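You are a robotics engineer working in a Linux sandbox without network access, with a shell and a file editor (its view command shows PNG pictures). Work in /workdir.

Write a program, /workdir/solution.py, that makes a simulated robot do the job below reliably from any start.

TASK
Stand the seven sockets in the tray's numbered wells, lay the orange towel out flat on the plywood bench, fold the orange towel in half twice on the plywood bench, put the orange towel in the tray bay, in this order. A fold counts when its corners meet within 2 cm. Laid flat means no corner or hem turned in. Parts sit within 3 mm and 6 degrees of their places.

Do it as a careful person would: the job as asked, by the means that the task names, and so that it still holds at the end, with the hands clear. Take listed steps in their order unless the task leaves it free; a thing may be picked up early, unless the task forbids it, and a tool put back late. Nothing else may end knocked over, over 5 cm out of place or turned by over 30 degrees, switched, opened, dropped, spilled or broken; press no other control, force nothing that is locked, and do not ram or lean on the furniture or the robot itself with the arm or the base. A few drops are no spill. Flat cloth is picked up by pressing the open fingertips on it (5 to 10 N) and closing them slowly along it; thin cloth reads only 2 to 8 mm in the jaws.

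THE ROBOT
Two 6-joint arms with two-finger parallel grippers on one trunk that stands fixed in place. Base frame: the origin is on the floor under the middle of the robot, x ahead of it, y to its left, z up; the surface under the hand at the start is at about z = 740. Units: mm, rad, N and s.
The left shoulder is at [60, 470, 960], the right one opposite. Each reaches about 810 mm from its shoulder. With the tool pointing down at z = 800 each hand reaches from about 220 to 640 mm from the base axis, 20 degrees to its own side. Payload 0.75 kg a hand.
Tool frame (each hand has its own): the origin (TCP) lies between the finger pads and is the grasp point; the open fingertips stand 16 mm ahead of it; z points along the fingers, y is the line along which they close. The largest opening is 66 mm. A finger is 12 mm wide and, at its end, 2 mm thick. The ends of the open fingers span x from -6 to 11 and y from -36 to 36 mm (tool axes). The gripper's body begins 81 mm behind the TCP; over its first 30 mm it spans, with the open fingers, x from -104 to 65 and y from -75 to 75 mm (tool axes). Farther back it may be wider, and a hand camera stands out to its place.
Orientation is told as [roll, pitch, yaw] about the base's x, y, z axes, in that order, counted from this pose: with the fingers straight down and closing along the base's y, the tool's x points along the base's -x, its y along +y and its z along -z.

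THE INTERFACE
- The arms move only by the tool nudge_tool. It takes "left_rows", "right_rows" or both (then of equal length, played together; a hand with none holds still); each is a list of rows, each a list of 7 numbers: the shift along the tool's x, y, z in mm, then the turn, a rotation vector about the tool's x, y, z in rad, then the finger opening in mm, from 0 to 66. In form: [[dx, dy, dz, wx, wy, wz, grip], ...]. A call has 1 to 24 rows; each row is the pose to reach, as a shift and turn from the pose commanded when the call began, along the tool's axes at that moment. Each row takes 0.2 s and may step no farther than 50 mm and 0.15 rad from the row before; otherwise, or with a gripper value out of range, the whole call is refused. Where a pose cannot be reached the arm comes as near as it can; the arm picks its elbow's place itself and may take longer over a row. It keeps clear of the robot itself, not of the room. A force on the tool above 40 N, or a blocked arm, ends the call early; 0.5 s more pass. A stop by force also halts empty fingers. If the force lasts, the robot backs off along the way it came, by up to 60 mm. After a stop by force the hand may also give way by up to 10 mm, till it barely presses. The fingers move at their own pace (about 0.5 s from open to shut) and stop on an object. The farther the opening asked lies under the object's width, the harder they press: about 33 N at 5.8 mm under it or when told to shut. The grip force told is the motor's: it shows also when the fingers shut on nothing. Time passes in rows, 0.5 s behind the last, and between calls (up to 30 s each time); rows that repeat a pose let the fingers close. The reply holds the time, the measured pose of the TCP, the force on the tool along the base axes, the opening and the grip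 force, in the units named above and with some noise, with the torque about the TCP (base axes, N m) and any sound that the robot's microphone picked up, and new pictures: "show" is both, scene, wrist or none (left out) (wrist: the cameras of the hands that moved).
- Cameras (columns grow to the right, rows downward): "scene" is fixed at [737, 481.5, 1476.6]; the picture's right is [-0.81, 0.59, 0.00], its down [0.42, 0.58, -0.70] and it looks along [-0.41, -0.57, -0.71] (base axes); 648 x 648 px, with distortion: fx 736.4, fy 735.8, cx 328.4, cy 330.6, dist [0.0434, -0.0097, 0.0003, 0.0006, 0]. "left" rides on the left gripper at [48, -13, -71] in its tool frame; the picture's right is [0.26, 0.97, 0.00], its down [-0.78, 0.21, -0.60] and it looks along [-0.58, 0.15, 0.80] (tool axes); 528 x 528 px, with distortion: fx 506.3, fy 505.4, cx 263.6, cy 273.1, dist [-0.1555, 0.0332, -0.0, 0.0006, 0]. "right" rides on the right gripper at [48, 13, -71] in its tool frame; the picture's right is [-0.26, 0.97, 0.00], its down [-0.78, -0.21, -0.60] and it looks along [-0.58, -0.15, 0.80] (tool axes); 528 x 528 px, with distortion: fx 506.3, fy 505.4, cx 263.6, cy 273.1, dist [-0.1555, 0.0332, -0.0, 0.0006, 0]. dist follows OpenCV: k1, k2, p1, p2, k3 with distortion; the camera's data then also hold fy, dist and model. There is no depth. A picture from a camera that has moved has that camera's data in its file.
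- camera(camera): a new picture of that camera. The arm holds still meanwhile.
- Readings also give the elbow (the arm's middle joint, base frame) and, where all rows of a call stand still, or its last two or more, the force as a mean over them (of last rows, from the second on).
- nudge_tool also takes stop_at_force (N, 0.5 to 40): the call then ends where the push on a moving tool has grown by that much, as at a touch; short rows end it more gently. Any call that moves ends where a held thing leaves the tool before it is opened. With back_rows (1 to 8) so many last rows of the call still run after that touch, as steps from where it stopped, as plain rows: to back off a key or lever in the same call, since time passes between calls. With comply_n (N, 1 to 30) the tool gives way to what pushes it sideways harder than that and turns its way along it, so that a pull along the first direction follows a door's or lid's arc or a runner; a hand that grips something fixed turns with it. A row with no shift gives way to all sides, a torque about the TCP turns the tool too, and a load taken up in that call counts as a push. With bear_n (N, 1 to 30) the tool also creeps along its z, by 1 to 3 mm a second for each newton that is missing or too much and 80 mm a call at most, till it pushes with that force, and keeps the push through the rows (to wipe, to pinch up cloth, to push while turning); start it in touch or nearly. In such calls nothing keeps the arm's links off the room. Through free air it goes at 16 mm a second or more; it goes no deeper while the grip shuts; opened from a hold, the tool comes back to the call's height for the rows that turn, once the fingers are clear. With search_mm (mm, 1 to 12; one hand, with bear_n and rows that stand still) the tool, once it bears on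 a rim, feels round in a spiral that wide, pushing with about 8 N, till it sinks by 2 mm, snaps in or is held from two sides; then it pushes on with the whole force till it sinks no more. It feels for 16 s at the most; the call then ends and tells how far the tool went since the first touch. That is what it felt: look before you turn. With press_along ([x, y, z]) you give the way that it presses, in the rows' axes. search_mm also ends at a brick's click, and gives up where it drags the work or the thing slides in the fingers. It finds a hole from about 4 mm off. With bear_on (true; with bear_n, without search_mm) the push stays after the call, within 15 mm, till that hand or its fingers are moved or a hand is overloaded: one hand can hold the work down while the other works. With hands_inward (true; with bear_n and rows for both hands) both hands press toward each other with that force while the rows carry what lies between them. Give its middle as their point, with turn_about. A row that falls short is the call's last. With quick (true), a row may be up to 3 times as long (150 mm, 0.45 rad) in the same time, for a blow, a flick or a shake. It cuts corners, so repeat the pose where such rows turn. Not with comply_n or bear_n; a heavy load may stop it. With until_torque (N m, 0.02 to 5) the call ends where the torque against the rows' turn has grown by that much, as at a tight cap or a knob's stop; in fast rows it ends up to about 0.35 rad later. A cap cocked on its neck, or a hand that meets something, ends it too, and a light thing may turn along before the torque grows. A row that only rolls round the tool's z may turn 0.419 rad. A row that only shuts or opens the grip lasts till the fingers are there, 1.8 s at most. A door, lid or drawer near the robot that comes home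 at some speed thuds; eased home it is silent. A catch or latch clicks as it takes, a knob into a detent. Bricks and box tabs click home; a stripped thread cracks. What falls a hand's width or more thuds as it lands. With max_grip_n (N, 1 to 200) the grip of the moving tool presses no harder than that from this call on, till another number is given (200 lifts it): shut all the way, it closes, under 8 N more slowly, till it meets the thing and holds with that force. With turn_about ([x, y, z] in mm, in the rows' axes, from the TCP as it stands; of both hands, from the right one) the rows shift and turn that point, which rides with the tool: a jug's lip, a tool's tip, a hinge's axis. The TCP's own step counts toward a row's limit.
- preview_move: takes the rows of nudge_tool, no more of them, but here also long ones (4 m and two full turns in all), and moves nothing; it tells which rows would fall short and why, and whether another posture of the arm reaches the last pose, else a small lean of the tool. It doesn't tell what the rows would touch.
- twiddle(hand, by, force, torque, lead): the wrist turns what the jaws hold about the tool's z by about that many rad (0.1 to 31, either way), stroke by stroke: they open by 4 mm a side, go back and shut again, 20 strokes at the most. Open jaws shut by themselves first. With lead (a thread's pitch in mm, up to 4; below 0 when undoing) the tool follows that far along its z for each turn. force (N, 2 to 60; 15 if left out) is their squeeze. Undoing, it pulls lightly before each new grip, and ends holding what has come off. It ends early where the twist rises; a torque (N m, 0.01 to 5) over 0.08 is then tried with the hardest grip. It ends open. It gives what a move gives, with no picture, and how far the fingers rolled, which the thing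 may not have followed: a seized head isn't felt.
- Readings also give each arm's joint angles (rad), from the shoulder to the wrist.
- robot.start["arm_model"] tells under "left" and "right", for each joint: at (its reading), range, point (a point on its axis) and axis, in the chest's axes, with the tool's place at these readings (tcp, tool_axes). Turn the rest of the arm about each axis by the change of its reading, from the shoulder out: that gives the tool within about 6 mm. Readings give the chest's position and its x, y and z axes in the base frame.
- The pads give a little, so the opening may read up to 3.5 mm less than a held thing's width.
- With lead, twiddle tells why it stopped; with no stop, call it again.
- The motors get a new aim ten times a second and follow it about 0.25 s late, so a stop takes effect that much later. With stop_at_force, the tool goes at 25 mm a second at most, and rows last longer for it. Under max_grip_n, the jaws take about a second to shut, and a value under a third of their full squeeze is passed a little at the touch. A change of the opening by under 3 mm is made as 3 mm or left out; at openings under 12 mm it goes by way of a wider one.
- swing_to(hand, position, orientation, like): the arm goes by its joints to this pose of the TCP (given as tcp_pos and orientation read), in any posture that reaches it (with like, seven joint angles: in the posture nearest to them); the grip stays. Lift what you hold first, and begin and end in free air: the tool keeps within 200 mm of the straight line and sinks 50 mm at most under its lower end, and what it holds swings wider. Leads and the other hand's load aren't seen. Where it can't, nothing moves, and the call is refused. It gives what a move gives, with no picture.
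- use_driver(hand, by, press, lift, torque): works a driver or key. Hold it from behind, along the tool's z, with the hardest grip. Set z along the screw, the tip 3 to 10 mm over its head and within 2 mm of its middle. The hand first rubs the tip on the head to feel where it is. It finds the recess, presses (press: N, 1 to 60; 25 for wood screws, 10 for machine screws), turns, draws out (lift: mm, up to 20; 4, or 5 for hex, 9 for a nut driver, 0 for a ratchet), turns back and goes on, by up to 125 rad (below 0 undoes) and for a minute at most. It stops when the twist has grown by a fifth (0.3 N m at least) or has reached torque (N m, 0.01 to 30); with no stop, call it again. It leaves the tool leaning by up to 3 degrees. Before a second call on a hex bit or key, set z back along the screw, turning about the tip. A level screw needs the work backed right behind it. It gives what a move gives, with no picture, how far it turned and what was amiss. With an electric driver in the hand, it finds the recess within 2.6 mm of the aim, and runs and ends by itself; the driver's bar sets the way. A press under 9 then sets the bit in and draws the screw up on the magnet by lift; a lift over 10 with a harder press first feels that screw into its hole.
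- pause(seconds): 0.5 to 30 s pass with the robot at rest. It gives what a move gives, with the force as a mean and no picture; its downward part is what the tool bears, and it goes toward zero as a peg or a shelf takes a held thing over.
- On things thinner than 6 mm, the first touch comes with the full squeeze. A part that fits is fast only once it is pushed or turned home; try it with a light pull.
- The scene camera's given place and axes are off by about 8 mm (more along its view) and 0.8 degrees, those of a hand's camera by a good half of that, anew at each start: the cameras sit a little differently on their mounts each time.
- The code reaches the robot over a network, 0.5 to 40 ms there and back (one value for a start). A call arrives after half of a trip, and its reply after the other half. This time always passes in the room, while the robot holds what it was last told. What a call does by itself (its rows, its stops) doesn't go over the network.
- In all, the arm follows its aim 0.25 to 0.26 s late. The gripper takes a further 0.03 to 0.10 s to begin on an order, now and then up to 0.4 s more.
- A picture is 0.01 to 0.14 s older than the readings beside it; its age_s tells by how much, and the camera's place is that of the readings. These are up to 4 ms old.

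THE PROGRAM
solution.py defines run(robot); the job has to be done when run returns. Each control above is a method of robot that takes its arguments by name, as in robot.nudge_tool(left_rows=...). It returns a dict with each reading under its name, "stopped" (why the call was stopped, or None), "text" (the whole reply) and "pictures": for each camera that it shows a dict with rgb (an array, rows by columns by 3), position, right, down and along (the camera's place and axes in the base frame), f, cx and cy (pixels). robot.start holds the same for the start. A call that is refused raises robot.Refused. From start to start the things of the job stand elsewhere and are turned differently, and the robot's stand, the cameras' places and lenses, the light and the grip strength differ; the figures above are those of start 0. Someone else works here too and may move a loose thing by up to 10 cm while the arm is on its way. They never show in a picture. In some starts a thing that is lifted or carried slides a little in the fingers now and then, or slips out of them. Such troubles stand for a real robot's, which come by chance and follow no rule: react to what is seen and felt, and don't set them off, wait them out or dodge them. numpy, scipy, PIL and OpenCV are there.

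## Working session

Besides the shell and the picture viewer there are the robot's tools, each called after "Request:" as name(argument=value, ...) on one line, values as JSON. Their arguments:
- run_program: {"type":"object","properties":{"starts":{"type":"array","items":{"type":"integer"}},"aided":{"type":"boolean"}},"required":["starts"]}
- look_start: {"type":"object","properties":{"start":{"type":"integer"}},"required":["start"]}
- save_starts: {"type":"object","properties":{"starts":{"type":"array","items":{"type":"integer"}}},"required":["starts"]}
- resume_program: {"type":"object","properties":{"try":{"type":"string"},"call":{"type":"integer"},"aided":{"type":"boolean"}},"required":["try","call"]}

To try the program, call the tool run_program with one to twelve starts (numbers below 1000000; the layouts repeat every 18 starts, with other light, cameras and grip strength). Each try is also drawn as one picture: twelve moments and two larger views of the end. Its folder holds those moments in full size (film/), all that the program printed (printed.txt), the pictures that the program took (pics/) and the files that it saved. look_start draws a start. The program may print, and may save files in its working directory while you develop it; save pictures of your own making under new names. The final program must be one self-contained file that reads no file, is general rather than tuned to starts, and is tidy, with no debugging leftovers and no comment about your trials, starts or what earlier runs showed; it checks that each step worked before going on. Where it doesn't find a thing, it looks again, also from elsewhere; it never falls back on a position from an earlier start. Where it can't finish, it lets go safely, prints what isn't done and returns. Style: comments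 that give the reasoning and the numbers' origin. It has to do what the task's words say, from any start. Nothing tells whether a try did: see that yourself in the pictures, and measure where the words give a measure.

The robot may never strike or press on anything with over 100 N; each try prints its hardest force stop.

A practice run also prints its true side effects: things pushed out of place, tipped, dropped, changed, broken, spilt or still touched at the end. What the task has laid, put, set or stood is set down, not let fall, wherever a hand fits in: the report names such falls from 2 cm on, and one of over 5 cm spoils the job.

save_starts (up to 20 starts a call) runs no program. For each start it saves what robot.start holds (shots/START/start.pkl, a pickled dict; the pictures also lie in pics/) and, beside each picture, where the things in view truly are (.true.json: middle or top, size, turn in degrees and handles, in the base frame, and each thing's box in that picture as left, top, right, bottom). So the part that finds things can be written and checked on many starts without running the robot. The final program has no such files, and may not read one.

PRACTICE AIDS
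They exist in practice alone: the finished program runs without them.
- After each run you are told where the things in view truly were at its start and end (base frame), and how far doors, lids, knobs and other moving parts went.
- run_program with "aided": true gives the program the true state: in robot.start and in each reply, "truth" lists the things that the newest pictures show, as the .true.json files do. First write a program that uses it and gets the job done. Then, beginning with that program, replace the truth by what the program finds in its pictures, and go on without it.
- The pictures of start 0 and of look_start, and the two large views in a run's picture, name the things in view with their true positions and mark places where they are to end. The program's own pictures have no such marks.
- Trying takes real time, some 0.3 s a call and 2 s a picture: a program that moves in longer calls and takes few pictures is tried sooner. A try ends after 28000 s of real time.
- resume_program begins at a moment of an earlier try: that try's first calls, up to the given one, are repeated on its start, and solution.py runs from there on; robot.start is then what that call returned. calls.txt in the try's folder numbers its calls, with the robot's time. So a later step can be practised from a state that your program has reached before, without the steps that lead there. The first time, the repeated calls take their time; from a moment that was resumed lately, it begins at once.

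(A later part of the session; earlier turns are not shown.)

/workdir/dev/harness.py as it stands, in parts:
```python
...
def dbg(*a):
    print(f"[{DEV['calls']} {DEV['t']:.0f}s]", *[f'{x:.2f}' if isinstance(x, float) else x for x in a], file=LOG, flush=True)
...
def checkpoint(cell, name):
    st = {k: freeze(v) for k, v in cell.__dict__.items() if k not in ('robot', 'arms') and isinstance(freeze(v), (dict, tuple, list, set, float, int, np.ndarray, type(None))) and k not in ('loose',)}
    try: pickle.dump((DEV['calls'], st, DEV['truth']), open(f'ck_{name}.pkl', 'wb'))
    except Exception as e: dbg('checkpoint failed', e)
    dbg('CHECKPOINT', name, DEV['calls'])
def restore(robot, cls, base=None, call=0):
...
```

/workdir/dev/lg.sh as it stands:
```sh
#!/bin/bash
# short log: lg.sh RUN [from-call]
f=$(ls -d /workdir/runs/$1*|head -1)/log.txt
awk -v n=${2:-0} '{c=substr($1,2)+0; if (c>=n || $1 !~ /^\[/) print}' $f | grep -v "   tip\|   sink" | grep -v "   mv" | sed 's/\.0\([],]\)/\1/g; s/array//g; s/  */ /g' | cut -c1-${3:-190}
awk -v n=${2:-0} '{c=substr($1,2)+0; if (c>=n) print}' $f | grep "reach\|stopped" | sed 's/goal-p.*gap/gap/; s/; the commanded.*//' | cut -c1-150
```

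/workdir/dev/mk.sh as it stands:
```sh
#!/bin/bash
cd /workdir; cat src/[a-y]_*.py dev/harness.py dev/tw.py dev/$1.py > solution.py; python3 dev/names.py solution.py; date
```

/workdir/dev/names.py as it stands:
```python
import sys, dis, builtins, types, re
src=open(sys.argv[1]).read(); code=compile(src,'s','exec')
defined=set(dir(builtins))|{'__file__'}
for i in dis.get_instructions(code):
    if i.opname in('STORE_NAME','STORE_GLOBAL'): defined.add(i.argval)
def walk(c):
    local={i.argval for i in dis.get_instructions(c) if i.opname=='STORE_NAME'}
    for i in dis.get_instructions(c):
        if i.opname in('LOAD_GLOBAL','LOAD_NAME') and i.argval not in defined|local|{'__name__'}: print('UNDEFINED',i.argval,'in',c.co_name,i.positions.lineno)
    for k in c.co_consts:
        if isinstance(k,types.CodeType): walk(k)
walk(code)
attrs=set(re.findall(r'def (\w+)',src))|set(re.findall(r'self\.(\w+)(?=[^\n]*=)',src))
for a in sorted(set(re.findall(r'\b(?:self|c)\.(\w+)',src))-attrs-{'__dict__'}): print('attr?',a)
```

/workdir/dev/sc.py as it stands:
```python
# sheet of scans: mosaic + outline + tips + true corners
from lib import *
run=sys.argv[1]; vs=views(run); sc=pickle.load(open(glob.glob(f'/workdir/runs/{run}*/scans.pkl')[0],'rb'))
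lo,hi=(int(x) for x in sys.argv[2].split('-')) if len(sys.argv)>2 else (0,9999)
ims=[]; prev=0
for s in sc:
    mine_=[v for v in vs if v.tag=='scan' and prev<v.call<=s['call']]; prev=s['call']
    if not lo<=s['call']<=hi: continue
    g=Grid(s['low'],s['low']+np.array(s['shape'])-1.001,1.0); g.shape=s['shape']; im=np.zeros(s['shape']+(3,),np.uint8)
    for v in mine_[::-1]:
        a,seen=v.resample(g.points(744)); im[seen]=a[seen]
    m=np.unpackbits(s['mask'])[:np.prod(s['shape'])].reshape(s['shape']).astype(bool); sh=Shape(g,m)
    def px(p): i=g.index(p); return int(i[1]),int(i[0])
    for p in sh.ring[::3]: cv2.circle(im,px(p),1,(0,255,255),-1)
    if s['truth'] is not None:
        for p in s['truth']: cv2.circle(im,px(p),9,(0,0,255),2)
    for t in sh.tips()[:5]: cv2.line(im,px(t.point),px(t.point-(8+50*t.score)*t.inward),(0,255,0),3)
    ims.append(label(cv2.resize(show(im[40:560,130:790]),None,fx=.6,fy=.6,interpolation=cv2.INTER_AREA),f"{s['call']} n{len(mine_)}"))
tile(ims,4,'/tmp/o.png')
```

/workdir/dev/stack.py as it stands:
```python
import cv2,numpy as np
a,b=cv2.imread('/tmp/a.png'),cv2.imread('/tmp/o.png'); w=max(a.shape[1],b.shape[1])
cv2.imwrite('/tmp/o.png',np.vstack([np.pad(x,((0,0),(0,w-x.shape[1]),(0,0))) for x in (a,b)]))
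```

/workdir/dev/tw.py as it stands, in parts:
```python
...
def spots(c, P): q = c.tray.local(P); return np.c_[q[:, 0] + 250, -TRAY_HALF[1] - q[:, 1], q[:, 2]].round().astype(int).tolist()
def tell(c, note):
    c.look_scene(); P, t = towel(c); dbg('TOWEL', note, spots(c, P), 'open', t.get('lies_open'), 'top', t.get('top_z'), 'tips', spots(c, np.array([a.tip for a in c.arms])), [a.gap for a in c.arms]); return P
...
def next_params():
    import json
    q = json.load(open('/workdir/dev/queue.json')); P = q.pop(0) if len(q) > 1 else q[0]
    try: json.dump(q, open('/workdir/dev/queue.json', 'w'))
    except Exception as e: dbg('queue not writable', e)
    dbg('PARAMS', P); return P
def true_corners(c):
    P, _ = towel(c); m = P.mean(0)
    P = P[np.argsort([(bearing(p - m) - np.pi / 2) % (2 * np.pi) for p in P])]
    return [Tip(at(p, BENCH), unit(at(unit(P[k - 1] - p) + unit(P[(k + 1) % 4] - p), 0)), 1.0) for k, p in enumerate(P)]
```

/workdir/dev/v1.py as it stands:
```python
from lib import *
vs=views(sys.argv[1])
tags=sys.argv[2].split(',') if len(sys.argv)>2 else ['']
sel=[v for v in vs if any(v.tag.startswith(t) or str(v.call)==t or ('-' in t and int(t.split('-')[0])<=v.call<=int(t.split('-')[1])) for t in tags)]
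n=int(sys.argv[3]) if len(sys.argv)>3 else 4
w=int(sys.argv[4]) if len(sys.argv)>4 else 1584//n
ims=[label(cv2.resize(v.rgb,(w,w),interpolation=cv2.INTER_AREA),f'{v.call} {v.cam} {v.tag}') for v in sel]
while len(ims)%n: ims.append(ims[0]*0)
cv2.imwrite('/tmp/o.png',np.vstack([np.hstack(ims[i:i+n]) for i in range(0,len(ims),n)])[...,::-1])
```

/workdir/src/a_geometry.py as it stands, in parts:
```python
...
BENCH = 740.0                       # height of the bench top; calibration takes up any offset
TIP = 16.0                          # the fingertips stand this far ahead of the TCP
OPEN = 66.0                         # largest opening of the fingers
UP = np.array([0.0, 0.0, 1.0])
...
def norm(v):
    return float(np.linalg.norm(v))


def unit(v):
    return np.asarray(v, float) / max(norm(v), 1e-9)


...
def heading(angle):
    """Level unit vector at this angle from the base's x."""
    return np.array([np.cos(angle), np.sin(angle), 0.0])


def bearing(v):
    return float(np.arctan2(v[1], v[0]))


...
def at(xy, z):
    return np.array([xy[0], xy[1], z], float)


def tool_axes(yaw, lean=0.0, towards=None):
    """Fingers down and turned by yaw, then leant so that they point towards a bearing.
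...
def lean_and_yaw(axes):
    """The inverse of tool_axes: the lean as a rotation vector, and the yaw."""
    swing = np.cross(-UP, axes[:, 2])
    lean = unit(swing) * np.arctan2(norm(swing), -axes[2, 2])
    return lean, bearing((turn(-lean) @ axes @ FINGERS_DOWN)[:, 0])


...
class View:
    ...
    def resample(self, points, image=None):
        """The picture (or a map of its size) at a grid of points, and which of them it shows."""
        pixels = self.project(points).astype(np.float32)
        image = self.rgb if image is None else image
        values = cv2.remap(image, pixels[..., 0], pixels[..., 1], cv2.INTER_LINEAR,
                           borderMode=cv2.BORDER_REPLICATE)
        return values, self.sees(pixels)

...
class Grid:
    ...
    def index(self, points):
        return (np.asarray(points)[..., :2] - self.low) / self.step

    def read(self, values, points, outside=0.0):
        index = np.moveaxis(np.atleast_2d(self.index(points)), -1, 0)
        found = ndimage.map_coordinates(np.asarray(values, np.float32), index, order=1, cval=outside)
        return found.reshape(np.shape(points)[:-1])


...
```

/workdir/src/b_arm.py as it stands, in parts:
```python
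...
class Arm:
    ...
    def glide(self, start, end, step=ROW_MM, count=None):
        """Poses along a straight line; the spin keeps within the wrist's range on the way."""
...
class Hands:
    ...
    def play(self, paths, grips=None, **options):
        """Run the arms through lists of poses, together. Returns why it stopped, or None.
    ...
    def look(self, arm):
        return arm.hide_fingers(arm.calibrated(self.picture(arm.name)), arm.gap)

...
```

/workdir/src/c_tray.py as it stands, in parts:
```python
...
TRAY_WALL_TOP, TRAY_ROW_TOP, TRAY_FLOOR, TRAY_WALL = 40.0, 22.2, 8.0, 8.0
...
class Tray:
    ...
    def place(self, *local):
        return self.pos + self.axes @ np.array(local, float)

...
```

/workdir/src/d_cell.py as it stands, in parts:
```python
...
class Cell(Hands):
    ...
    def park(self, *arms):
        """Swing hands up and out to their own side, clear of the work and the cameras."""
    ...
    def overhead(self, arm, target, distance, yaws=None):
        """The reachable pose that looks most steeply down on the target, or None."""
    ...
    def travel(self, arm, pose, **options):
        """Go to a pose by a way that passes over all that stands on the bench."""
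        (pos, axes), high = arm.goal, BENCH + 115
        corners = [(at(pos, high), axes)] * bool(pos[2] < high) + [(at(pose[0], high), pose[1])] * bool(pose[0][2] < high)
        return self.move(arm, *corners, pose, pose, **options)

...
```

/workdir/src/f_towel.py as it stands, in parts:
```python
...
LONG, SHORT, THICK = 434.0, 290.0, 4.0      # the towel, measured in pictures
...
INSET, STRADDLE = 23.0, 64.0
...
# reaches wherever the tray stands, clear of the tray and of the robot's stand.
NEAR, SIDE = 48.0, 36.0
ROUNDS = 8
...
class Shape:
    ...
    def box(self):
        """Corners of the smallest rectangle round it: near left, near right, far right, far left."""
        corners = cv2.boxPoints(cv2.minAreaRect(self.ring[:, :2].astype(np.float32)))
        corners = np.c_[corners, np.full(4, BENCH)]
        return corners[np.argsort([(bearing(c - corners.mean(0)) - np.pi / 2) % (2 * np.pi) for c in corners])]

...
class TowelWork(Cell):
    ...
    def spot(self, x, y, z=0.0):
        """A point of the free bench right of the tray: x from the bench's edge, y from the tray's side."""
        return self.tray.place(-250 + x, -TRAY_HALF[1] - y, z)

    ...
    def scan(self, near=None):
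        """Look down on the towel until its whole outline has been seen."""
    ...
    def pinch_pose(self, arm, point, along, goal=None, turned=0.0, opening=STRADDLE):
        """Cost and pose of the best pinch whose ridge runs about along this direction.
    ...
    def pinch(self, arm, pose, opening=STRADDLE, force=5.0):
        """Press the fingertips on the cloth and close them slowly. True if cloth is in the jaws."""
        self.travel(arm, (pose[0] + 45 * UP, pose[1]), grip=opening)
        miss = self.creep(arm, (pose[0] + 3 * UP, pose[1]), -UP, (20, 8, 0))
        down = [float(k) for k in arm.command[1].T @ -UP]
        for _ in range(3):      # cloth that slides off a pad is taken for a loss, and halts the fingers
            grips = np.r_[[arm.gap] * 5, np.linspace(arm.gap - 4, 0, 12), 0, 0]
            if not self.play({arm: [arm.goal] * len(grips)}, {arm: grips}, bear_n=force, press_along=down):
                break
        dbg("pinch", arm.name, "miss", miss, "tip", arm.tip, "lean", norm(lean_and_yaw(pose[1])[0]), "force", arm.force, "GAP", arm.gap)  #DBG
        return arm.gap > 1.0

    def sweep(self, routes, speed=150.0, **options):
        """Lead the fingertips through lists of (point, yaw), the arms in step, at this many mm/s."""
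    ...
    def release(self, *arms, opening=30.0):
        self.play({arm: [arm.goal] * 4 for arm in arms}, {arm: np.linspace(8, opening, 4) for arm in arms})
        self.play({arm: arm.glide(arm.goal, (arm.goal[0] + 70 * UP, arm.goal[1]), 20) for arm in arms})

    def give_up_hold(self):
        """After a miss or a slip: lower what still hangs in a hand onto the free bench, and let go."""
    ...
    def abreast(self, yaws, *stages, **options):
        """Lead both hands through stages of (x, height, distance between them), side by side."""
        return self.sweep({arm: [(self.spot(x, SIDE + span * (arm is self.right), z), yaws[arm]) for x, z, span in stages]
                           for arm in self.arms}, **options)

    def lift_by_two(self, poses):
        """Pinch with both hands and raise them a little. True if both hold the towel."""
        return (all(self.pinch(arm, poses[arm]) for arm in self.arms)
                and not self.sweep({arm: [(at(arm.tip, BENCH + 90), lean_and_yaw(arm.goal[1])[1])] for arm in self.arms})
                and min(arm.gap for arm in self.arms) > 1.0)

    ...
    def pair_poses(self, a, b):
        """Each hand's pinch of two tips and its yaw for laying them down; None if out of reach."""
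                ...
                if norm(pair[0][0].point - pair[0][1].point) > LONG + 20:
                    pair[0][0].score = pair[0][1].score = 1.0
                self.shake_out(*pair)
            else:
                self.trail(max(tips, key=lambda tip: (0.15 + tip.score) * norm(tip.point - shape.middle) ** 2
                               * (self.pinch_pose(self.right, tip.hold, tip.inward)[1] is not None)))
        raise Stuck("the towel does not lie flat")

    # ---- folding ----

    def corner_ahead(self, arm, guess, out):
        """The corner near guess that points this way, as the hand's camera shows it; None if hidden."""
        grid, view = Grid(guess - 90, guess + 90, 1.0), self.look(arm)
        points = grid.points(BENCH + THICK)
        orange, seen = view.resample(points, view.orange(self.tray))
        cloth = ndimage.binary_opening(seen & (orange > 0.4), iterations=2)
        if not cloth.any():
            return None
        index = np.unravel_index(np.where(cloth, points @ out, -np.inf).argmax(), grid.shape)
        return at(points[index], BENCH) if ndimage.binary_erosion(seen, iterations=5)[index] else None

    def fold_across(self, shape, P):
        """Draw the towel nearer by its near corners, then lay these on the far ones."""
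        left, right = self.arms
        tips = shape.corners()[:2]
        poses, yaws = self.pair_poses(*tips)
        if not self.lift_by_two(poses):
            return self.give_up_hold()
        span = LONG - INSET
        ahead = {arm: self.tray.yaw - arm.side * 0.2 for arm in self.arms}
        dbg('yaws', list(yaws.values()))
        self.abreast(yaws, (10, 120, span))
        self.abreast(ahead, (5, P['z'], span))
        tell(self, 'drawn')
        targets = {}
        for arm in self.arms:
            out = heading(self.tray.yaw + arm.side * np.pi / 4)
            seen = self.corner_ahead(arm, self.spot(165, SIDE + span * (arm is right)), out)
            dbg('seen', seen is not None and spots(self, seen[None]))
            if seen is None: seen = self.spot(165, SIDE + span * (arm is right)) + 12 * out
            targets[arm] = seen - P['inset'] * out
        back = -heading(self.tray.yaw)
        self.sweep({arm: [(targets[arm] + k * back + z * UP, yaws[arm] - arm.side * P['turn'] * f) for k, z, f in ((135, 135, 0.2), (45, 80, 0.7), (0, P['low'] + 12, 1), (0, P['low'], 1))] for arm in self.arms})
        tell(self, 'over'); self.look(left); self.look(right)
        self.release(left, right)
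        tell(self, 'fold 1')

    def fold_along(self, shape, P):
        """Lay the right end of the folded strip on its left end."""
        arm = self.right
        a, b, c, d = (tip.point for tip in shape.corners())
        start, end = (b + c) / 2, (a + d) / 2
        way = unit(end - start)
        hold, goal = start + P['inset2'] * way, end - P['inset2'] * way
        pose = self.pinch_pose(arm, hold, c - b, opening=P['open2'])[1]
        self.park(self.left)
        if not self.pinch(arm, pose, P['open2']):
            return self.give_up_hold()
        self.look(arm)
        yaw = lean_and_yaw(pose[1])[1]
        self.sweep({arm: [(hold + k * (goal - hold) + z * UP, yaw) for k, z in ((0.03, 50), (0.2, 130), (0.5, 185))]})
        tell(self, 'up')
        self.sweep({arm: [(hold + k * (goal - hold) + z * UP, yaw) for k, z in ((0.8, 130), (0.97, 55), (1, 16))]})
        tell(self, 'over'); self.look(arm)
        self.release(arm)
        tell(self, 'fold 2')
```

View /tmp/o.png

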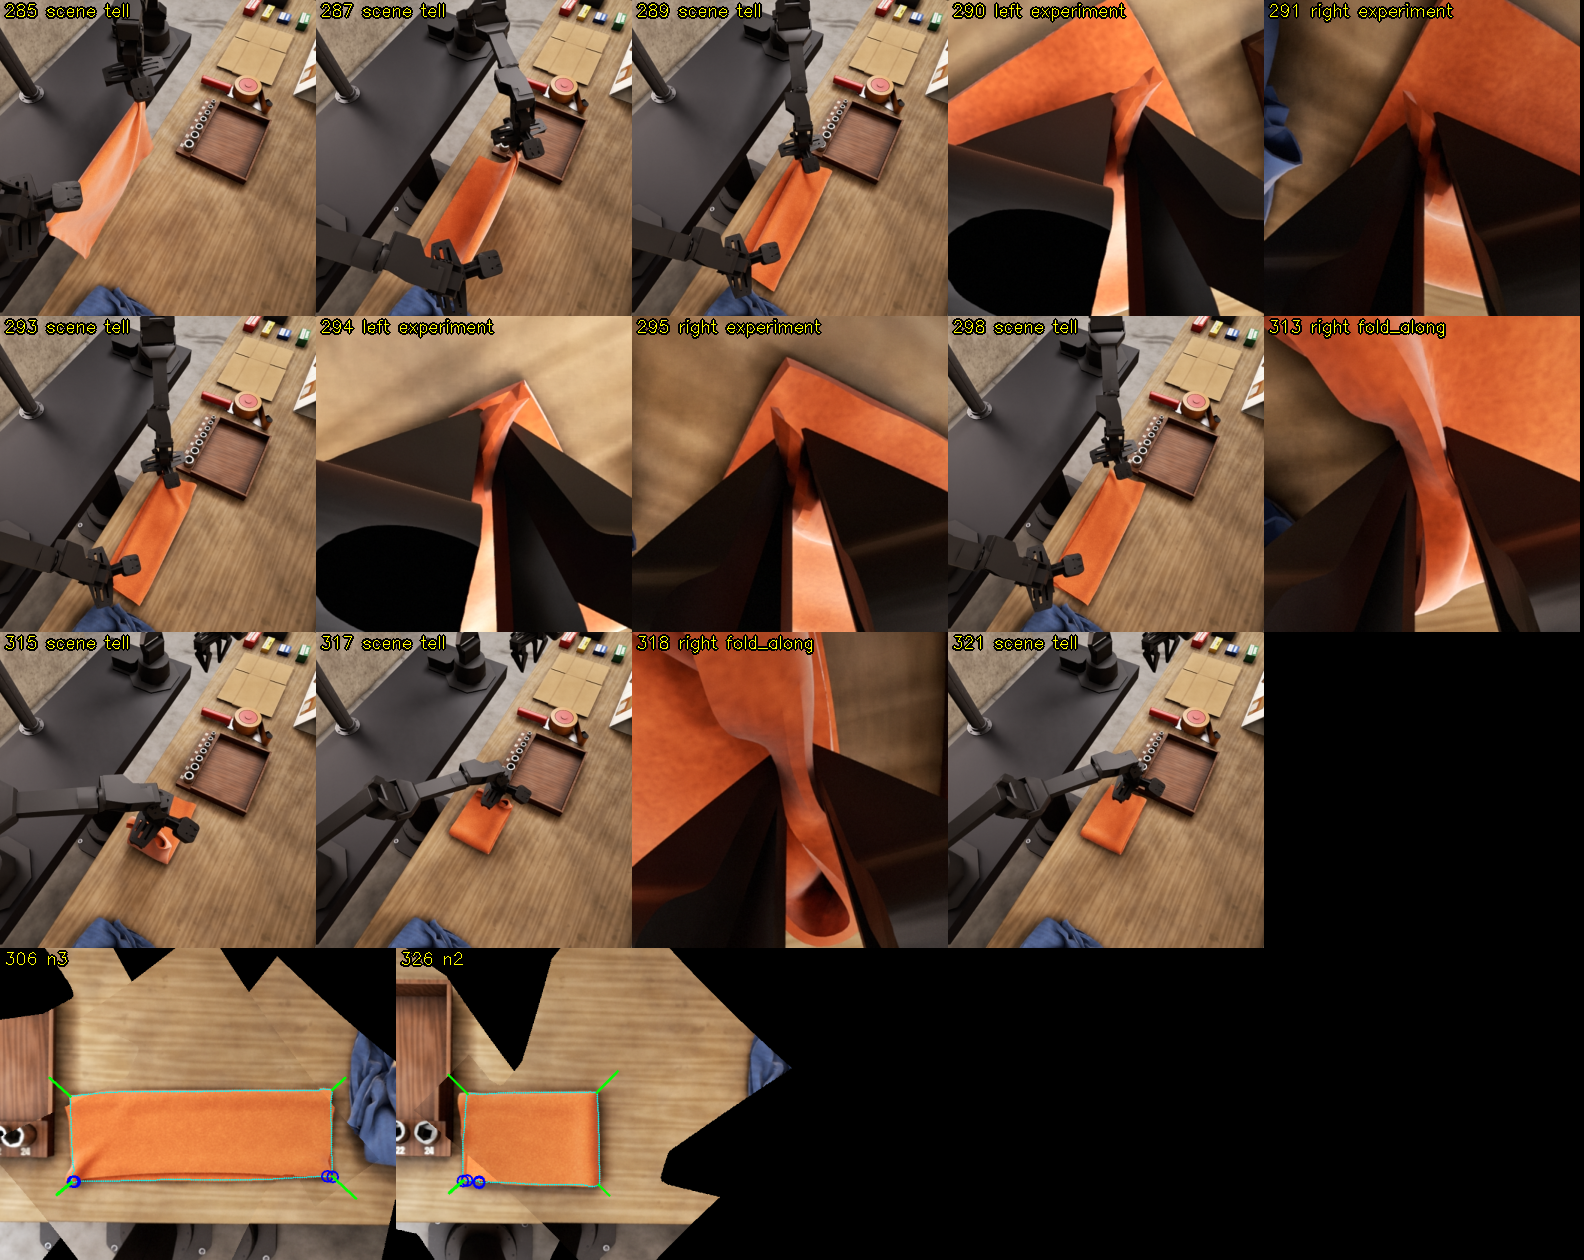

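```bash
cd /workdir; python3 - <<'E'
s=open('src/f_towel.py').read()
i=s.index("    # ---- folding ----")
s=s[:i]+'''    # ---- folding ----

    def corner_in(self, view, guess, inward):
        """The square corner near guess, with hems along the tray's sides, that fits a picture best.

        The hems tell where it is even when its point is hidden.
        """
        signs = np.sign([inward @ heading(self.tray.yaw), inward @ heading(self.tray.yaw + np.pi / 2)])
        steps = np.arange(-50.0, 71)
        points = (guess + steps[:, None, None] * signs[0] * heading(self.tray.yaw)
                  + steps[:, None] * signs[1] * heading(self.tray.yaw + np.pi / 2))
        orange, seen = view.resample(points, view.orange(self.tray))
        votes = np.where(orange > 0.4, 1.0, -1.0) * seen
        inside = votes[::-1, ::-1].cumsum(0).cumsum(1)[::-1, ::-1]
        return points[np.unravel_index((inside - 3 * (np.abs(steps[:, None]) + np.abs(steps))).argmax(), inside.shape)]

    def steer(self, goals, yaws):
        """Bring fingertips to points, allowing for the lag that their last move left.

        What two hands lag towards each other is the pull of the hem, and is left alone.
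        """
        lags = {arm: arm.goal[0] - arm.pose[0] for arm in goals}
        sideways = np.mean([lag[1] for lag in lags.values()])
        return self.sweep({arm: [(goals[arm] + [lag[0], sideways, lag[2]], yaws[arm])] for arm, lag in lags.items()}, 80)

    def fold_across(self, shape):
        """Halve the flat towel's width. True if the hands did not lose it.

        Corners pinched from above cannot be turned over, so it is the other half that turns: the
        towel is hung from its near corners, laid down forwards, and the held half is drawn back.
        """
        plan = self.pair_poses(*shape.corners()[:2])
        if not plan or not self.lift_by_two(plan[0]):
            return self.give_up_hold()
        yaws, span = plan[1], P['span']
        if self.abreast(yaws, (30, 150, span), (P['x0'], 300, span), (P['x0'], 255, span), (P['x0'] + 30, 215, span),
                        (P['x1'], 165, span), (P['x1'], 115, span), (P['x1'] - 45, 100, span)):
            return self.give_up_hold()
        tell(self, 'drawn')  #DBG
        corners = {arm: self.spot(P['x1'] - 130, SIDE + span / 2 - arm.side * LONG / 2, THICK) for arm in self.arms}
        ahead, leftward = heading(self.tray.yaw), heading(self.tray.yaw + np.pi / 2)
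        for short, height in ((40, 42), (24, 26), (P['dx'], P['low'])):
            middle = np.mean(list(corners.values()), 0)
            if self.steer({arm: corner + short * ahead + (height - THICK) * UP + ((middle - corner) @ leftward + arm.side * span / 2) * leftward
                           for arm, corner in corners.items()}, yaws):
                return self.give_up_hold()
            if short > 20:
                corners = {arm: self.corner_in(self.look(arm), corners[arm], ahead - arm.side * leftward) for arm in self.arms}
                dbg('corners', spots(self, np.array(list(corners.values()))))  #DBG
        tell(self, 'over')  #DBG
        self.release(*self.arms)
        tell(self, 'fold 1')  #DBG
        return True

    def fold_along(self, shape):
        """Lay the right end of the folded strip on its left end. True if the hand did not lose it."""
        left, right = self.arms
        corners = shape.corners()
        a, b, c, d = (tip.point for tip in corners)
        way = unit(a + d - b - c)
        hold = (b + c) / 2 + P['inset2'] * way
        pose = self.pinch_pose(right, hold, np.cross(way, UP), opening=P['open2'])[1]
        self.park(left)
        if pose is None or not self.pinch(right, pose, P['open2']):
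            return self.give_up_hold()
        # The pinch has drawn the whole strip along by some way, so its other end is looked up anew.
        end = (a + d) / 2
        lookout = self.overhead(left, end, 330)
        if lookout:
            self.travel(left, lookout)
            view = self.look(left)
            end = np.mean([self.corner_in(view, tip.point + 2 * THICK * UP, tip.inward) for tip in (corners[0], corners[3])], 0)
            self.park(left)
        dbg('ends', spots(self, np.array([a, b, c, d, end])))  #DBG
        tell(self, 'pinched')  #DBG
        goal, yaw = at(end, BENCH) - P['short2'] * way, lean_and_yaw(pose[1])[1]
        if (self.sweep({right: [(hold + k * (goal - hold) + z * UP, yaw) for k, z in ((0.06, 45), (0.25, 120), (0.5, 170), (0.8, 120), (0.92, 65))]})
                or self.steer({right: goal - 10 * way + 40 * UP}, {right: yaw}) or self.steer({right: goal + P['low2'] * UP}, {right: yaw})):
            return self.give_up_hold()
        tell(self, 'over')  #DBG
        self.release(right)
        tell(self, 'fold 2')  #DBG
        return True

    def stow(self, shape):
        """Carry the folded towel into the bay by its four corners, which keeps them together."""
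        arm, tip = self.left, shape.corners()[0]
        hold = tip.point + P['inset3'] * tip.inward
        pose = self.pinch_pose(arm, hold, tip.inward, opening=OPEN)[1]
        self.park(self.right)
        if pose is None or not self.pinch(arm, pose, OPEN):
            return self.give_up_hold()
        self.look(arm); tell(self, 'pinched')  #DBG
        yaw = lean_and_yaw(pose[1])[1]
        way = unit(shape.middle - hold)
        goal = self.tray.place(25, 0, TRAY_FLOOR) + hold - shape.middle
        if self.sweep({arm: [(hold + 30 * way + 90 * UP, yaw), (hold + 60 * way + 300 * UP, yaw), (goal + P['far3'] * way + 290 * UP, yaw)]}):
            return self.give_up_hold()
        tell(self, 'hang')  #DBG
        if self.sweep({arm: [(goal + k * way + z * UP, yaw) for k, z in ((P['far3'], 220), (P['far3'] - 40, 160))]}):
            return self.give_up_hold()
        tell(self, 'touch')  #DBG
        if (self.sweep({arm: [(goal + 45 * way + 65 * UP, yaw)]}) or self.steer({arm: goal + 15 * way + 35 * UP}, {arm: yaw})
                or self.steer({arm: goal + P['low3'] * UP}, {arm: yaw})):
            return self.give_up_hold()
        tell(self, 'over'); self.look(arm)  #DBG
        self.release(arm)
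        tell(self, 'stowed'); self.look(arm)  #DBG
        return True
'''
s=s.replace("NEAR, SIDE = 48.0, 36.0","NEAR, SIDE = 48.0, 36.0")
open('src/f_towel.py','w').write(s)
E
cat > dev/t9.py <<'E'
def sizes(s):
    p = np.array([t.point for t in s.corners()]); b = s.box()
    dbg('SIZES', np.linalg.norm(p - np.roll(p, -1, 0), axis=1), np.linalg.norm(b - np.roll(b, -1, 0), axis=1)[:2], s.area); return s
def experiment(robot):
    global P
    c = restore(robot, TowelWork); L, R = c.arms
    P = next_params()
    class S:
        def corners(self): return true_corners(c)
    if not c.fold_across(S()): return dbg('missed')
    s = sizes(c.scan(c.spot(130, 240))); checkpoint(c, 'fold1')
    if not c.fold_along(s): return dbg('missed')
    s = sizes(c.scan(c.spot(130, 140))); checkpoint(c, 'fold2')
    if not c.stow(s): return dbg('missed')
    s = sizes(c.scan(c.tray.place(25, 0, 0)))
E
echo '[{"span":405,"x0":-15,"x1":190,"dx":14,"low":13,"inset2":14,"open2":46,"short2":28,"low2":18,"inset3":27,"far3":170,"low3":10}]' > dev/queue.json;  dev/mk.sh t9 && python3 -c "import solution"; grep -n "TRAY_" src/c_tray.py | head -8
```

```text
UNDEFINED P in fold_across 1577
UNDEFINED P in fold_across 1578
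UNDEFINED P in fold_across 1578
UNDEFINED P in fold_across 1578
UNDEFINED P in fold_across 1579
UNDEFINED P in fold_across 1579
UNDEFINED P in fold_across 1579
UNDEFINED P in fold_across 1582
UNDEFINED P in fold_across 1584
UNDEFINED P in fold_across 1584
UNDEFINED P in fold_along 1603
UNDEFINED P in fold_along 1604
UNDEFINED P in fold_along 1606
UNDEFINED P in fold_along 1618
UNDEFINED P in fold_along 1620
UNDEFINED P in stow 1630
UNDEFINED P in stow 1639
UNDEFINED P in stow 1642
UNDEFINED P in stow 1642
UNDEFINED P in stow 1646
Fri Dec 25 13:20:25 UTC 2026
8:TRAY_HALF = np.array([135.0, 145.0])
9:TRAY_WALL_TOP, TRAY_ROW_TOP, TRAY_FLOOR, TRAY_WALL = 40.0, 22.2, 8.0, 8.0
10:TRAY_ROW_END, WELL_X, LABEL_X = -77.0, -99.0, -126.0
28:        return self.place(WELL_X, WELL_Y[size], TRAY_ROW_TOP)
32:        over = np.abs((np.asarray(points)[..., :2] - self.pos[:2]) @ self.axes[:2, :2]) - TRAY_HALF
36:        return np.array([self.place(x * TRAY_HALF[0], y * TRAY_HALF[1], z * (TRAY_WALL_TOP if x > 0 else TRAY_ROW_TOP))
38:                        + [self.place(TRAY_ROW_END, y * TRAY_HALF[1], TRAY_WALL_TOP) for y in (-1, 1)])
48:        (x, y), eye, outline = TRAY_HALF, self.local(eye), Outline()
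```

Request:
resume_program(try="022_start1", call=272, aided=true)

```text
start 1: the program ran to its end; ended at 571 s after 75 calls; force stops 0; side effects: none; picture: runs/026_start1/film.png
truly, at the start (base frame, mm): eleven millimetre socket middle [325.0, -152.0, 758.0], turned 41.0 degrees; thirteen millimetre socket middle [272.0, 320.0, 759.0], turned -174.0 degrees; fifteen millimetre socket middle [273.0, 426.0, 760.0], turned 55.0 degrees; seventeen millimetre socket middle [322.0, 289.0, 760.0], turned 128.0 degrees; nineteen millimetre socket middle [371.0, 16.0, 761.0], turned -147.0 degrees; twenty-two millimetre socket middle [329.0, 212.0, 762.0], turned 25.0 degrees; twenty-four millimetre socket middle [307.0, 53.0, 762.0], turned 67.0 degrees; orange towel middle [518.0, -94.0, 760.0], its own corners [[552.0, -121.0, 743.0], [616.0, -29.0, 743.0], [364.0, -40.0, 743.0], [504.0, -233.0, 749.0]], 28% lying open; plywood bench top [600.0, 60.0, 740.0], turned 90.0 degrees; tray bay top [527.0, 223.0, 748.0], turned -90.0 degrees; call-out tray middle [502.0, 223.0, 760.0], turned -90.0 degrees
truly, at the end (base frame, mm): eleven millimetre socket middle [401.0, 344.0, 766.0], turned 45.0 degrees; thirteen millimetre socket middle [402.0, 312.0, 767.0], turned -163.0 degrees; fifteen millimetre socket middle [403.0, 279.0, 768.0], turned 2.0 degrees; seventeen millimetre socket middle [402.0, 242.0, 768.0], turned 121.0 degrees; nineteen millimetre socket middle [402.0, 202.0, 769.0], turned -124.0 degrees; twenty-two millimetre socket middle [403.0, 159.0, 770.0], turned 19.0 degrees; twenty-four millimetre socket middle [401.0, 113.0, 770.0], turned 77.0 degrees; orange towel middle [540.0, 238.0, 767.0], its own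 corners [[460.0, 330.0, 791.0], [460.0, 328.0, 782.0], [458.0, 319.0, 775.0], [450.0, 294.0, 762.0]], 23% lying open; plywood bench top [600.0, 60.0, 740.0], turned 90.0 degrees; tray bay top [527.0, 223.0, 748.0], turned -90.0 degrees; blue t-shirt middle [476.0, -543.0, 768.0], its own corners (two of the hem, then the upper outer ends) [[391.0, -544.0, 741.0], [502.0, -506.0, 741.0], [375.0, -683.0, 748.0], [429.0, -422.0, 741.0]], the middle of its top edge [619.0, -607.0, 742.0], 21% lying open; call-out tray middle [501.0, 223.0, 760.0], turned -90.0 degrees; red tape gun middle [459.0, 469.0, 769.0], turned 2.0 degrees
truly, parts that move: brown carton right bottom flap turns from 90 (shut) to 0 (open) degrees: -0 at the start, -0 to -0 on the way, -0 at the end; brown carton back bottom flap turns from 90 (shut) to 0 (open) degrees: 0 at the start, 0 to 0 on the way, 0 at the end; brown carton right wall turns from 90 (shut) to 0 (open) degrees: 2 at the start, 2 to 2 on the way, 2 at the end; brown carton back wall turns from 90 (shut) to 0 (open) degrees: 178 at the start, 178 to 178 on the way, 178 at the end; brown carton back top flap turns from 90 (shut) to 0 (open) degrees: 0 at the start, 0 to 0 on the way, 0 at the end; brown carton right top flap turns from 90 (shut) to 0 (open) degrees: -0 at the start, -0 to -0 on the way, -0 at the end
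```

```bash
cd /workdir/dev; ./lg.sh 026 0 240; python3 v1.py 026 tell,experiment,fold,stow 6; cp /tmp/o.png /tmp/a.png; python3 sc.py 026; python3 stack.py
```

```text
[0 424s] match 0.30 424.50 [329.2, 405.8, 1027] [336.8, -399, 1025.6]
[272 424s] restored /workdir/runs/022_start1/ck_spread.pkl
[272 424s] PARAMS {'span': 405, 'x0': -15, 'x1': 190, 'dx': 14, 'low': 13, 'inset2': 14, 'open2': 46, 'short2': 28, 'low2': 18, 'inset3': 27, 'far3': 170, 'low3': 10}
[277 445s] pinch left miss [-1.8 3. -2.6] tip [283.5 47. 742.9] lean 0.00 force [-0.5 -0.5 6.5] GAP 5.30
[282 456s] pinch right miss [-1.2 -1.2 -2.1] tip [ 251.3 -338.6 740.9] lean 0.00 force [-14.3 5.5 8.1] GAP 3.80
[286 464s] TOWEL drawn [[69, 466, 8], [141, 453, 105], [124, 27, 97], [47, 34, 3]] open 0.55 top 857.00 tips [[134, 42, 84], [152, 441, 98]] [5.3, 3.4]
[289 465s] corners [[49, 32, 4], [66, 464, 4]]
[292 467s] corners [[47, 34, 4], [69, 464, 4]]
[294 468s] TOWEL over [[69, 466, 8], [72, 461, 19], [52, 34, 31], [47, 34, 3]] open 0.51 top 776.00 tips [[62, 50, 18], [84, 449, 12]] [4.9, 3.4]
[297 476s] TOWEL fold 1 [[69, 466, 8], [62, 454, 11], [55, 32, 23], [47, 34, 3]] open 0.51 top 764.00 tips [[63, 37, 72], [74, 458, 74]] [30.4, 30.4]
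[305 490s] SCAN area 0.52 open 0.51 top 764.00 [[319, -389, 748], [312, -377, 751], [309, 45, 763], [301, 43, 743]] [ 14.2 422.2 21.6 432.6]
[305 490s] SIZES [432.3 140.2 433.2 146. ] [436.9 152.8] 64876.36
[305 490s] CHECKPOINT fold1 305
[311 508s] pinch right miss [1.2 1.1 0.6] tip [ 392.1 -367.4 746.6] lean 0.00 force [0.1 2.3 6. ] GAP 9.90
[314 514s] ends [[48, 35, 0], [71, 467, 0], [211, 461, 0], [193, 28, 0], [122, 38, 8]]
[315 514s] TOWEL pinched [[78, 478, 3], [71, 466, 7], [56, 39, 22], [48, 41, 3]] open 0.50 top 772.00 tips [[79, -321, 269], [142, 444, 7]] [66.1, 9.9]
[319 520s] TOWEL over [[69, 104, 40], [55, 73, 47], [58, 40, 22], [48, 42, 3]] open 0.26 top 792.00 tips [[78, -321, 268], [125, 68, 20]] [66.1, 9.9]
[322 528s] TOWEL fold 2 [[52, 42, 23], [48, 41, 17], [57, 37, 11], [48, 42, 3]] open 0.26 top 777.00 tips [[78, -322, 268], [121, 68, 69]] [66.1, 30.4]
[324 531s] SCAN area 0.27 open 0.26 top 777.00 [[306, 35, 763], [302, 35, 757], [311, 40, 752], [302, 35, 743]] [ 7.2 11.4 13.7 20.4]
[324 531s] SIZES [219.9 152.2 215.2 147.5] [225.2 157.1] 33660.81
[324 531s] CHECKPOINT fold2 324
[330 550s] pinch left miss [-0.2 1.1 0.4] tip [319.1 15.7 742.9] lean 0.00 force [ 0.1 -2.3 6.8] GAP 9.10
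[332 550s] TOWEL pinched [[46, 49, 35], [47, 48, 20], [53, 45, 15], [48, 44, 11]] open 0.23 top 784.00 tips [[65, 61, 3], [81, 477, 271]] [9.1, 66.1]
[334 556s] TOWEL hang [[284, -109, 307], [289, -108, 292], [296, -111, 288], [293, -111, 282]] open 0.11 top 1064.00 tips [[313, -94, 282], [81, 477, 272]] [9.1, 66.1]
[336 558s] TOWEL touch [[268, -138, 188], [269, -139, 173], [274, -143, 167], [269, -144, 163]] open 0.12 top 930.00 tips [[287, -128, 155], [81, 477, 272]] [9.1, 66.1]
[340 562s] TOWEL over [[203, -241, 62], [203, -241, 46], [209, -245, 41], [204, -246, 36]] open 0.20 top 808.00 tips [[221, -230, 28], [81, 477, 272]] [9.1, 66.1]
[344 565s] TOWEL stowed [[209, -252, 53], [209, -250, 43], [207, -242, 36], [199, -216, 21]] open 0.23 top 797.00 tips [[215, -234, 85], [81, 477, 272]] [29.6, 66.1]
[347 570s] SCAN area 0.24 open 0.23 top 797.00 [[465, 328, 791], [465, 326, 782], [463, 317, 775], [455, 292, 762]] [ 9.2 11.6 29.3 47.3]
[347 570s] SIZES [190.3 157.9 204.8 141.5] [222.5 168.8] 30443.22
[347 570s] real time 291.26
```

View /tmp/o.png

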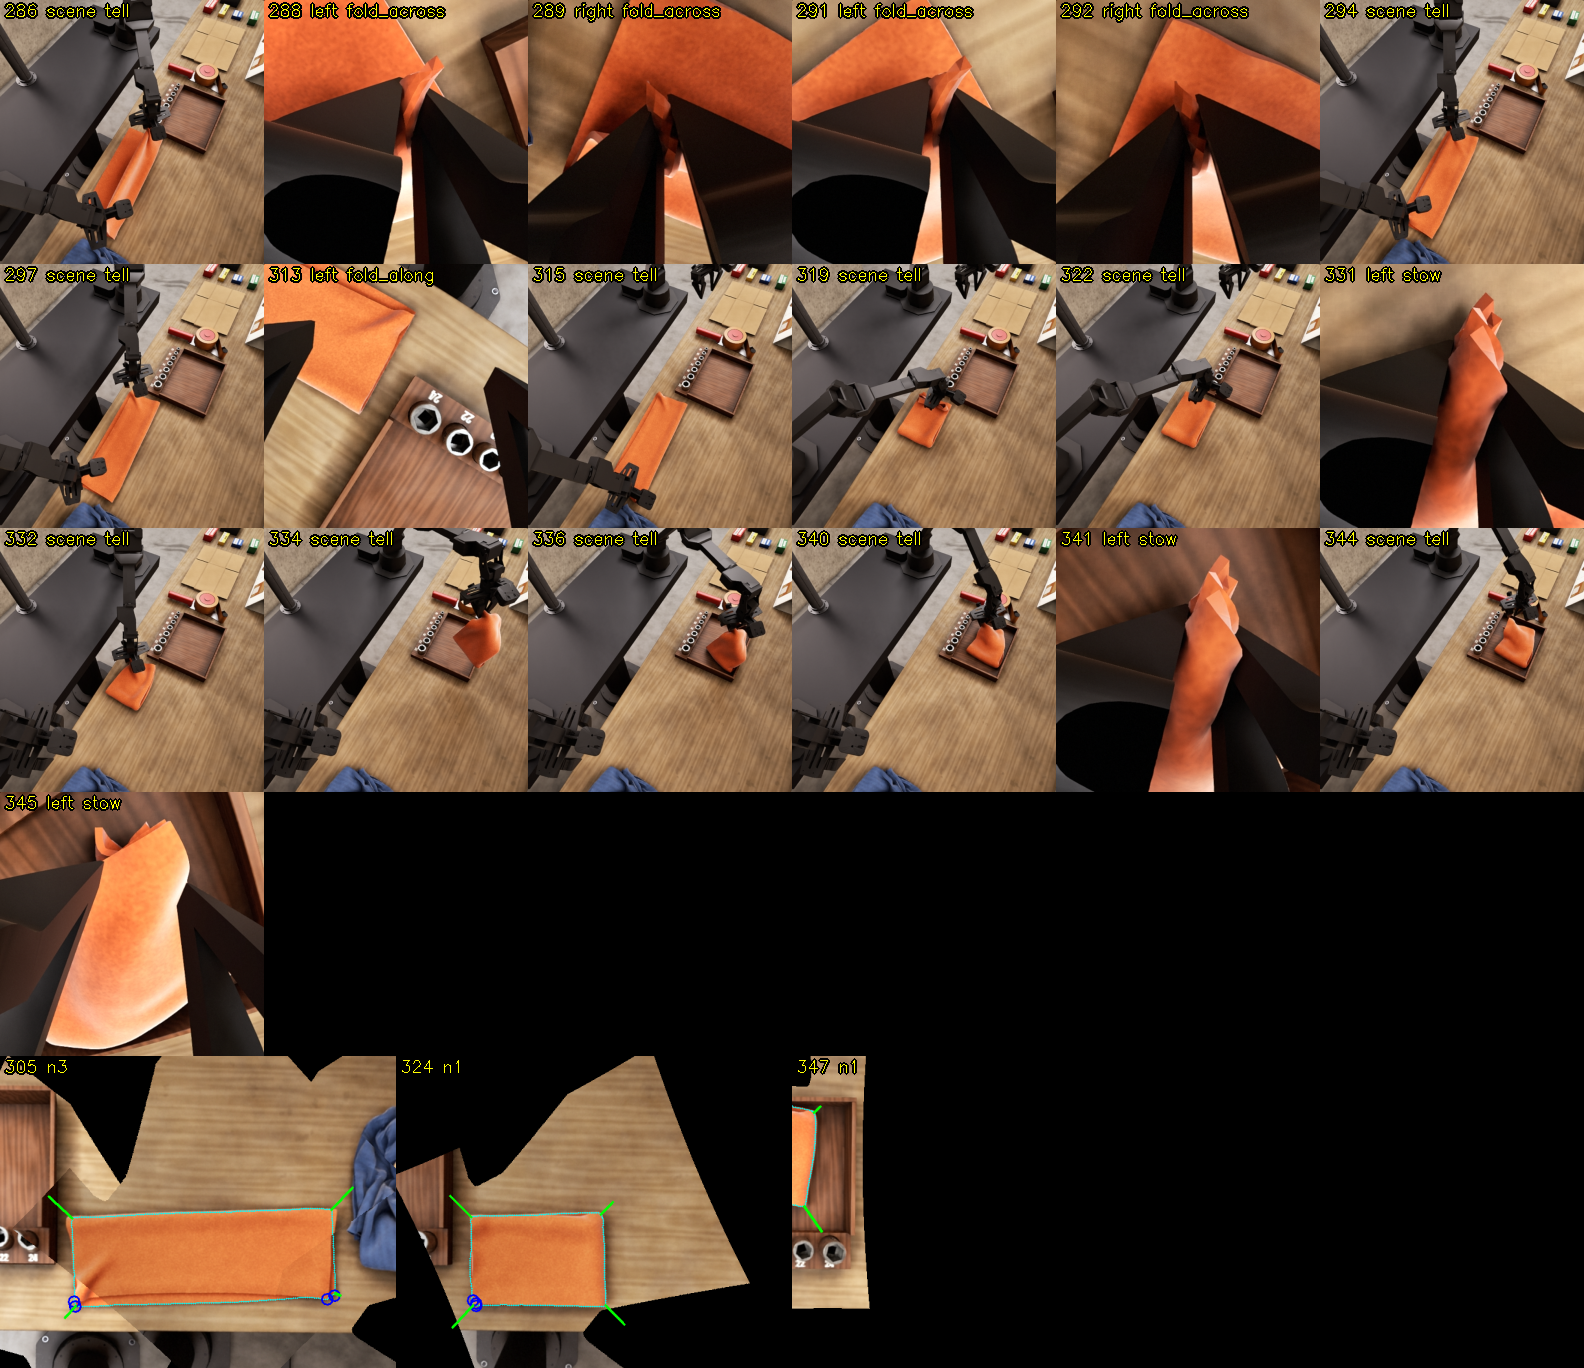

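```bash
cd /workdir; python3 - <<'E'
s=open('src/f_towel.py').read()
old=s[s.index("        for _ in range(3):      # cloth that slides"):s.index('        dbg("pinch"')]
new='''        for _ in range(3):      # cloth that slides off a pad is taken for a loss, and halts the fingers
            grips = np.r_[[arm.gap] * 5, np.linspace(arm.gap - 4, 0, 12), 0, 0]
            (pos, axes), sink = arm.goal, (arm.gap - np.maximum(grips, 8)).clip(0) / 2 * abs(pose[1][2, 1])
            if not self.play({arm: [(pos - z * UP, axes) for z in sink]}, {arm: grips}, bear_n=force, press_along=down):
                break
'''
s=s.replace(old,new)
i=s.index("    def stow(self, shape):")
s=s[:i]+'''    def stow(self, shape):
        """Carry the folded towel into the bay by its open end, which keeps the layers together."""
        arm = self.left
        a, b, c, d = (tip.point for tip in shape.corners())
        way, end, opening = unit(b + c - a - d), (a + d) / 2, P['open3']
        yaw = bearing(way) + np.pi / 2
        axes = tool_axes(yaw, P['lean3'], bearing(way))
        hold = end - P['out3'] * way + opening / 2 * axes[:, 1] * np.sign(axes[:, 1] @ way)
        pose = (hold + P['z3'] * UP - TIP * axes[:, 2], axes)
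        self.park(self.right)
        if pose is None or not self.pinch(arm, pose, opening):
            return self.give_up_hold()
        self.look(arm); tell(self, 'pinched')  #DBG
        hold = at(hold, BENCH)
        def carry(*stages, speed=150):
            path = [arm.goal]
            for tip in stages:
                path += arm.glide(path[-1], (tip - TIP * axes[:, 2], axes), speed / 5)
            return self.play({arm: path[1:] + path[-1:]})
        goal = self.tray.place(25, LONG / 4 - P['in3'], TRAY_FLOOR)
        if carry(hold + 30 * way + 90 * UP, hold + 60 * way + 270 * UP, goal + P['far3'] * way + 260 * UP):
            return self.give_up_hold()
        tell(self, 'hang')  #DBG
        if carry(*[goal + k * way + z * UP for k, z in ((P['far3'], 180), (P['far3'] - 40, 125))]):
            return self.give_up_hold()
        tell(self, 'touch')  #DBG
        if carry(goal + 25 * way + 45 * UP) or carry(goal + P['low3'] * UP + arm.goal[0] - arm.pose[0]):
            return self.give_up_hold()
        tell(self, 'over'); self.look(arm)  #DBG
        self.release(arm, opening=P['rel3'])
        tell(self, 'stowed'); self.look(arm)  #DBG
        return True
'''
s=s.replace('''        tell(self, 'fold 1')  #DBG
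''','''        tell(self, 'fold 1')  #DBG
        if P['pat']:
            spots_ = {arm: corners[arm] + 18 * unit(ahead - arm.side * leftward) for arm in self.arms}
            turn_ = {arm: yaws[arm] + arm.side * np.pi / 2 * (P['pat'] == 1) for arm in self.arms}
            for arm in self.arms: arm.grip = 14.0 if P['pat'] == 1 else 0.0
            self.sweep({arm: [(spots_[arm] + 45 * UP, turn_[arm])] for arm in self.arms})
            self.steer({arm: spots_[arm] + 22 * UP for arm in self.arms}, turn_); self.look(self.left)
            self.steer({arm: spots_[arm] + 2 * UP for arm in self.arms}, turn_)
            if P['pat'] == 2: self.play({arm: [arm.goal] * 5 for arm in self.arms}, {arm: np.linspace(6, 30, 5) for arm in self.arms})
            tell(self, 'pressed')
            self.sweep({arm: [(spots_[arm] + 60 * UP, turn_[arm])] for arm in self.arms})
            tell(self, 'patted'); self.look(self.left)
''')
open('src/f_towel.py','w').write(s)
import json
B={"span":405,"x0":-15,"x1":190,"dx":12,"low":13,"inset2":14,"open2":46,"short2":28,"low2":18,"far3":130,"low3":12,"pat":1,"lean3":0.4,"open3":56,"out3":10,"z3":2,"in3":32,"rel3":44,"inset":23}
json.dump([B,{**B,"pat":2,"lean3":0.0,"z3":12},{**B,"pat":0,"inset":17,"span":412,"dx":9,"lean3":0.65,"open3":50,"in3":22}],open('dev/queue.json','w'))
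s=open('dev/t9.py').read().replace("global P\n","global P, INSET\n").replace("P = next_params()","P = next_params(); INSET = P['inset']")
open('dev/t9.py','w').write(s)
E
dev/mk.sh t9 | grep -v "UNDEFINED P " && python3 -c "import solution"
```

```text
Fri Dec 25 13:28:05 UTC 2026
```

Request:
resume_program(try="022_start1", call=272, aided=true)

```text
start 1: the program ran to its end; ended at 581 s after 84 calls; force stops 0; side effects: none; picture: runs/027_start1/film.png
truly, at the start (base frame, mm): eleven millimetre socket middle [325.0, -152.0, 758.0], turned 41.0 degrees; thirteen millimetre socket middle [272.0, 320.0, 759.0], turned -174.0 degrees; fifteen millimetre socket middle [273.0, 426.0, 760.0], turned 55.0 degrees; seventeen millimetre socket middle [322.0, 289.0, 760.0], turned 128.0 degrees; nineteen millimetre socket middle [371.0, 16.0, 761.0], turned -147.0 degrees; twenty-two millimetre socket middle [329.0, 212.0, 762.0], turned 25.0 degrees; twenty-four millimetre socket middle [307.0, 53.0, 762.0], turned 67.0 degrees; orange towel middle [518.0, -94.0, 760.0], its own corners [[552.0, -121.0, 743.0], [616.0, -29.0, 743.0], [364.0, -40.0, 743.0], [504.0, -233.0, 749.0]], 28% lying open; plywood bench top [600.0, 60.0, 740.0], turned 90.0 degrees; tray bay top [527.0, 223.0, 748.0], turned -90.0 degrees; call-out tray middle [502.0, 223.0, 760.0], turned -90.0 degrees
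truly, at the end (base frame, mm): eleven millimetre socket middle [401.0, 344.0, 766.0], turned 45.0 degrees; thirteen millimetre socket middle [402.0, 312.0, 767.0], turned -163.0 degrees; fifteen millimetre socket middle [403.0, 279.0, 768.0], turned 2.0 degrees; seventeen millimetre socket middle [402.0, 242.0, 768.0], turned 121.0 degrees; nineteen millimetre socket middle [402.0, 202.0, 769.0], turned -124.0 degrees; twenty-two millimetre socket middle [403.0, 159.0, 770.0], turned 19.0 degrees; twenty-four millimetre socket middle [401.0, 113.0, 770.0], turned 77.0 degrees; orange towel middle [531.0, 206.0, 766.0], its own corners [[458.0, 163.0, 751.0], [465.0, 310.0, 758.0], [451.0, 297.0, 751.0], [527.0, 255.0, 751.0]], 26% lying open; plywood bench top [600.0, 60.0, 740.0], turned 90.0 degrees; tray bay top [527.0, 223.0, 748.0], turned -90.0 degrees; blue t-shirt middle [476.0, -543.0, 768.0], its own corners (two of the hem, then the upper outer ends) [[391.0, -544.0, 741.0], [502.0, -506.0, 741.0], [375.0, -683.0, 748.0], [429.0, -422.0, 741.0]], the middle of its top edge [619.0, -607.0, 742.0], 21% lying open; call-out tray middle [501.0, 223.0, 760.0], turned -90.0 degrees; red tape gun middle [459.0, 469.0, 769.0], turned 2.0 degrees
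truly, parts that move: brown carton right bottom flap turns from 90 (shut) to 0 (open) degrees: -0 at the start, -0 to -0 on the way, -0 at the end; brown carton back bottom flap turns from 90 (shut) to 0 (open) degrees: 0 at the start, 0 to 0 on the way, 0 at the end; brown carton right wall turns from 90 (shut) to 0 (open) degrees: 2 at the start, 2 to 2 on the way, 2 at the end; brown carton back wall turns from 90 (shut) to 0 (open) degrees: 178 at the start, 178 to 178 on the way, 178 at the end; brown carton back top flap turns from 90 (shut) to 0 (open) degrees: 0 at the start, 0 to 0 on the way, 0 at the end
```

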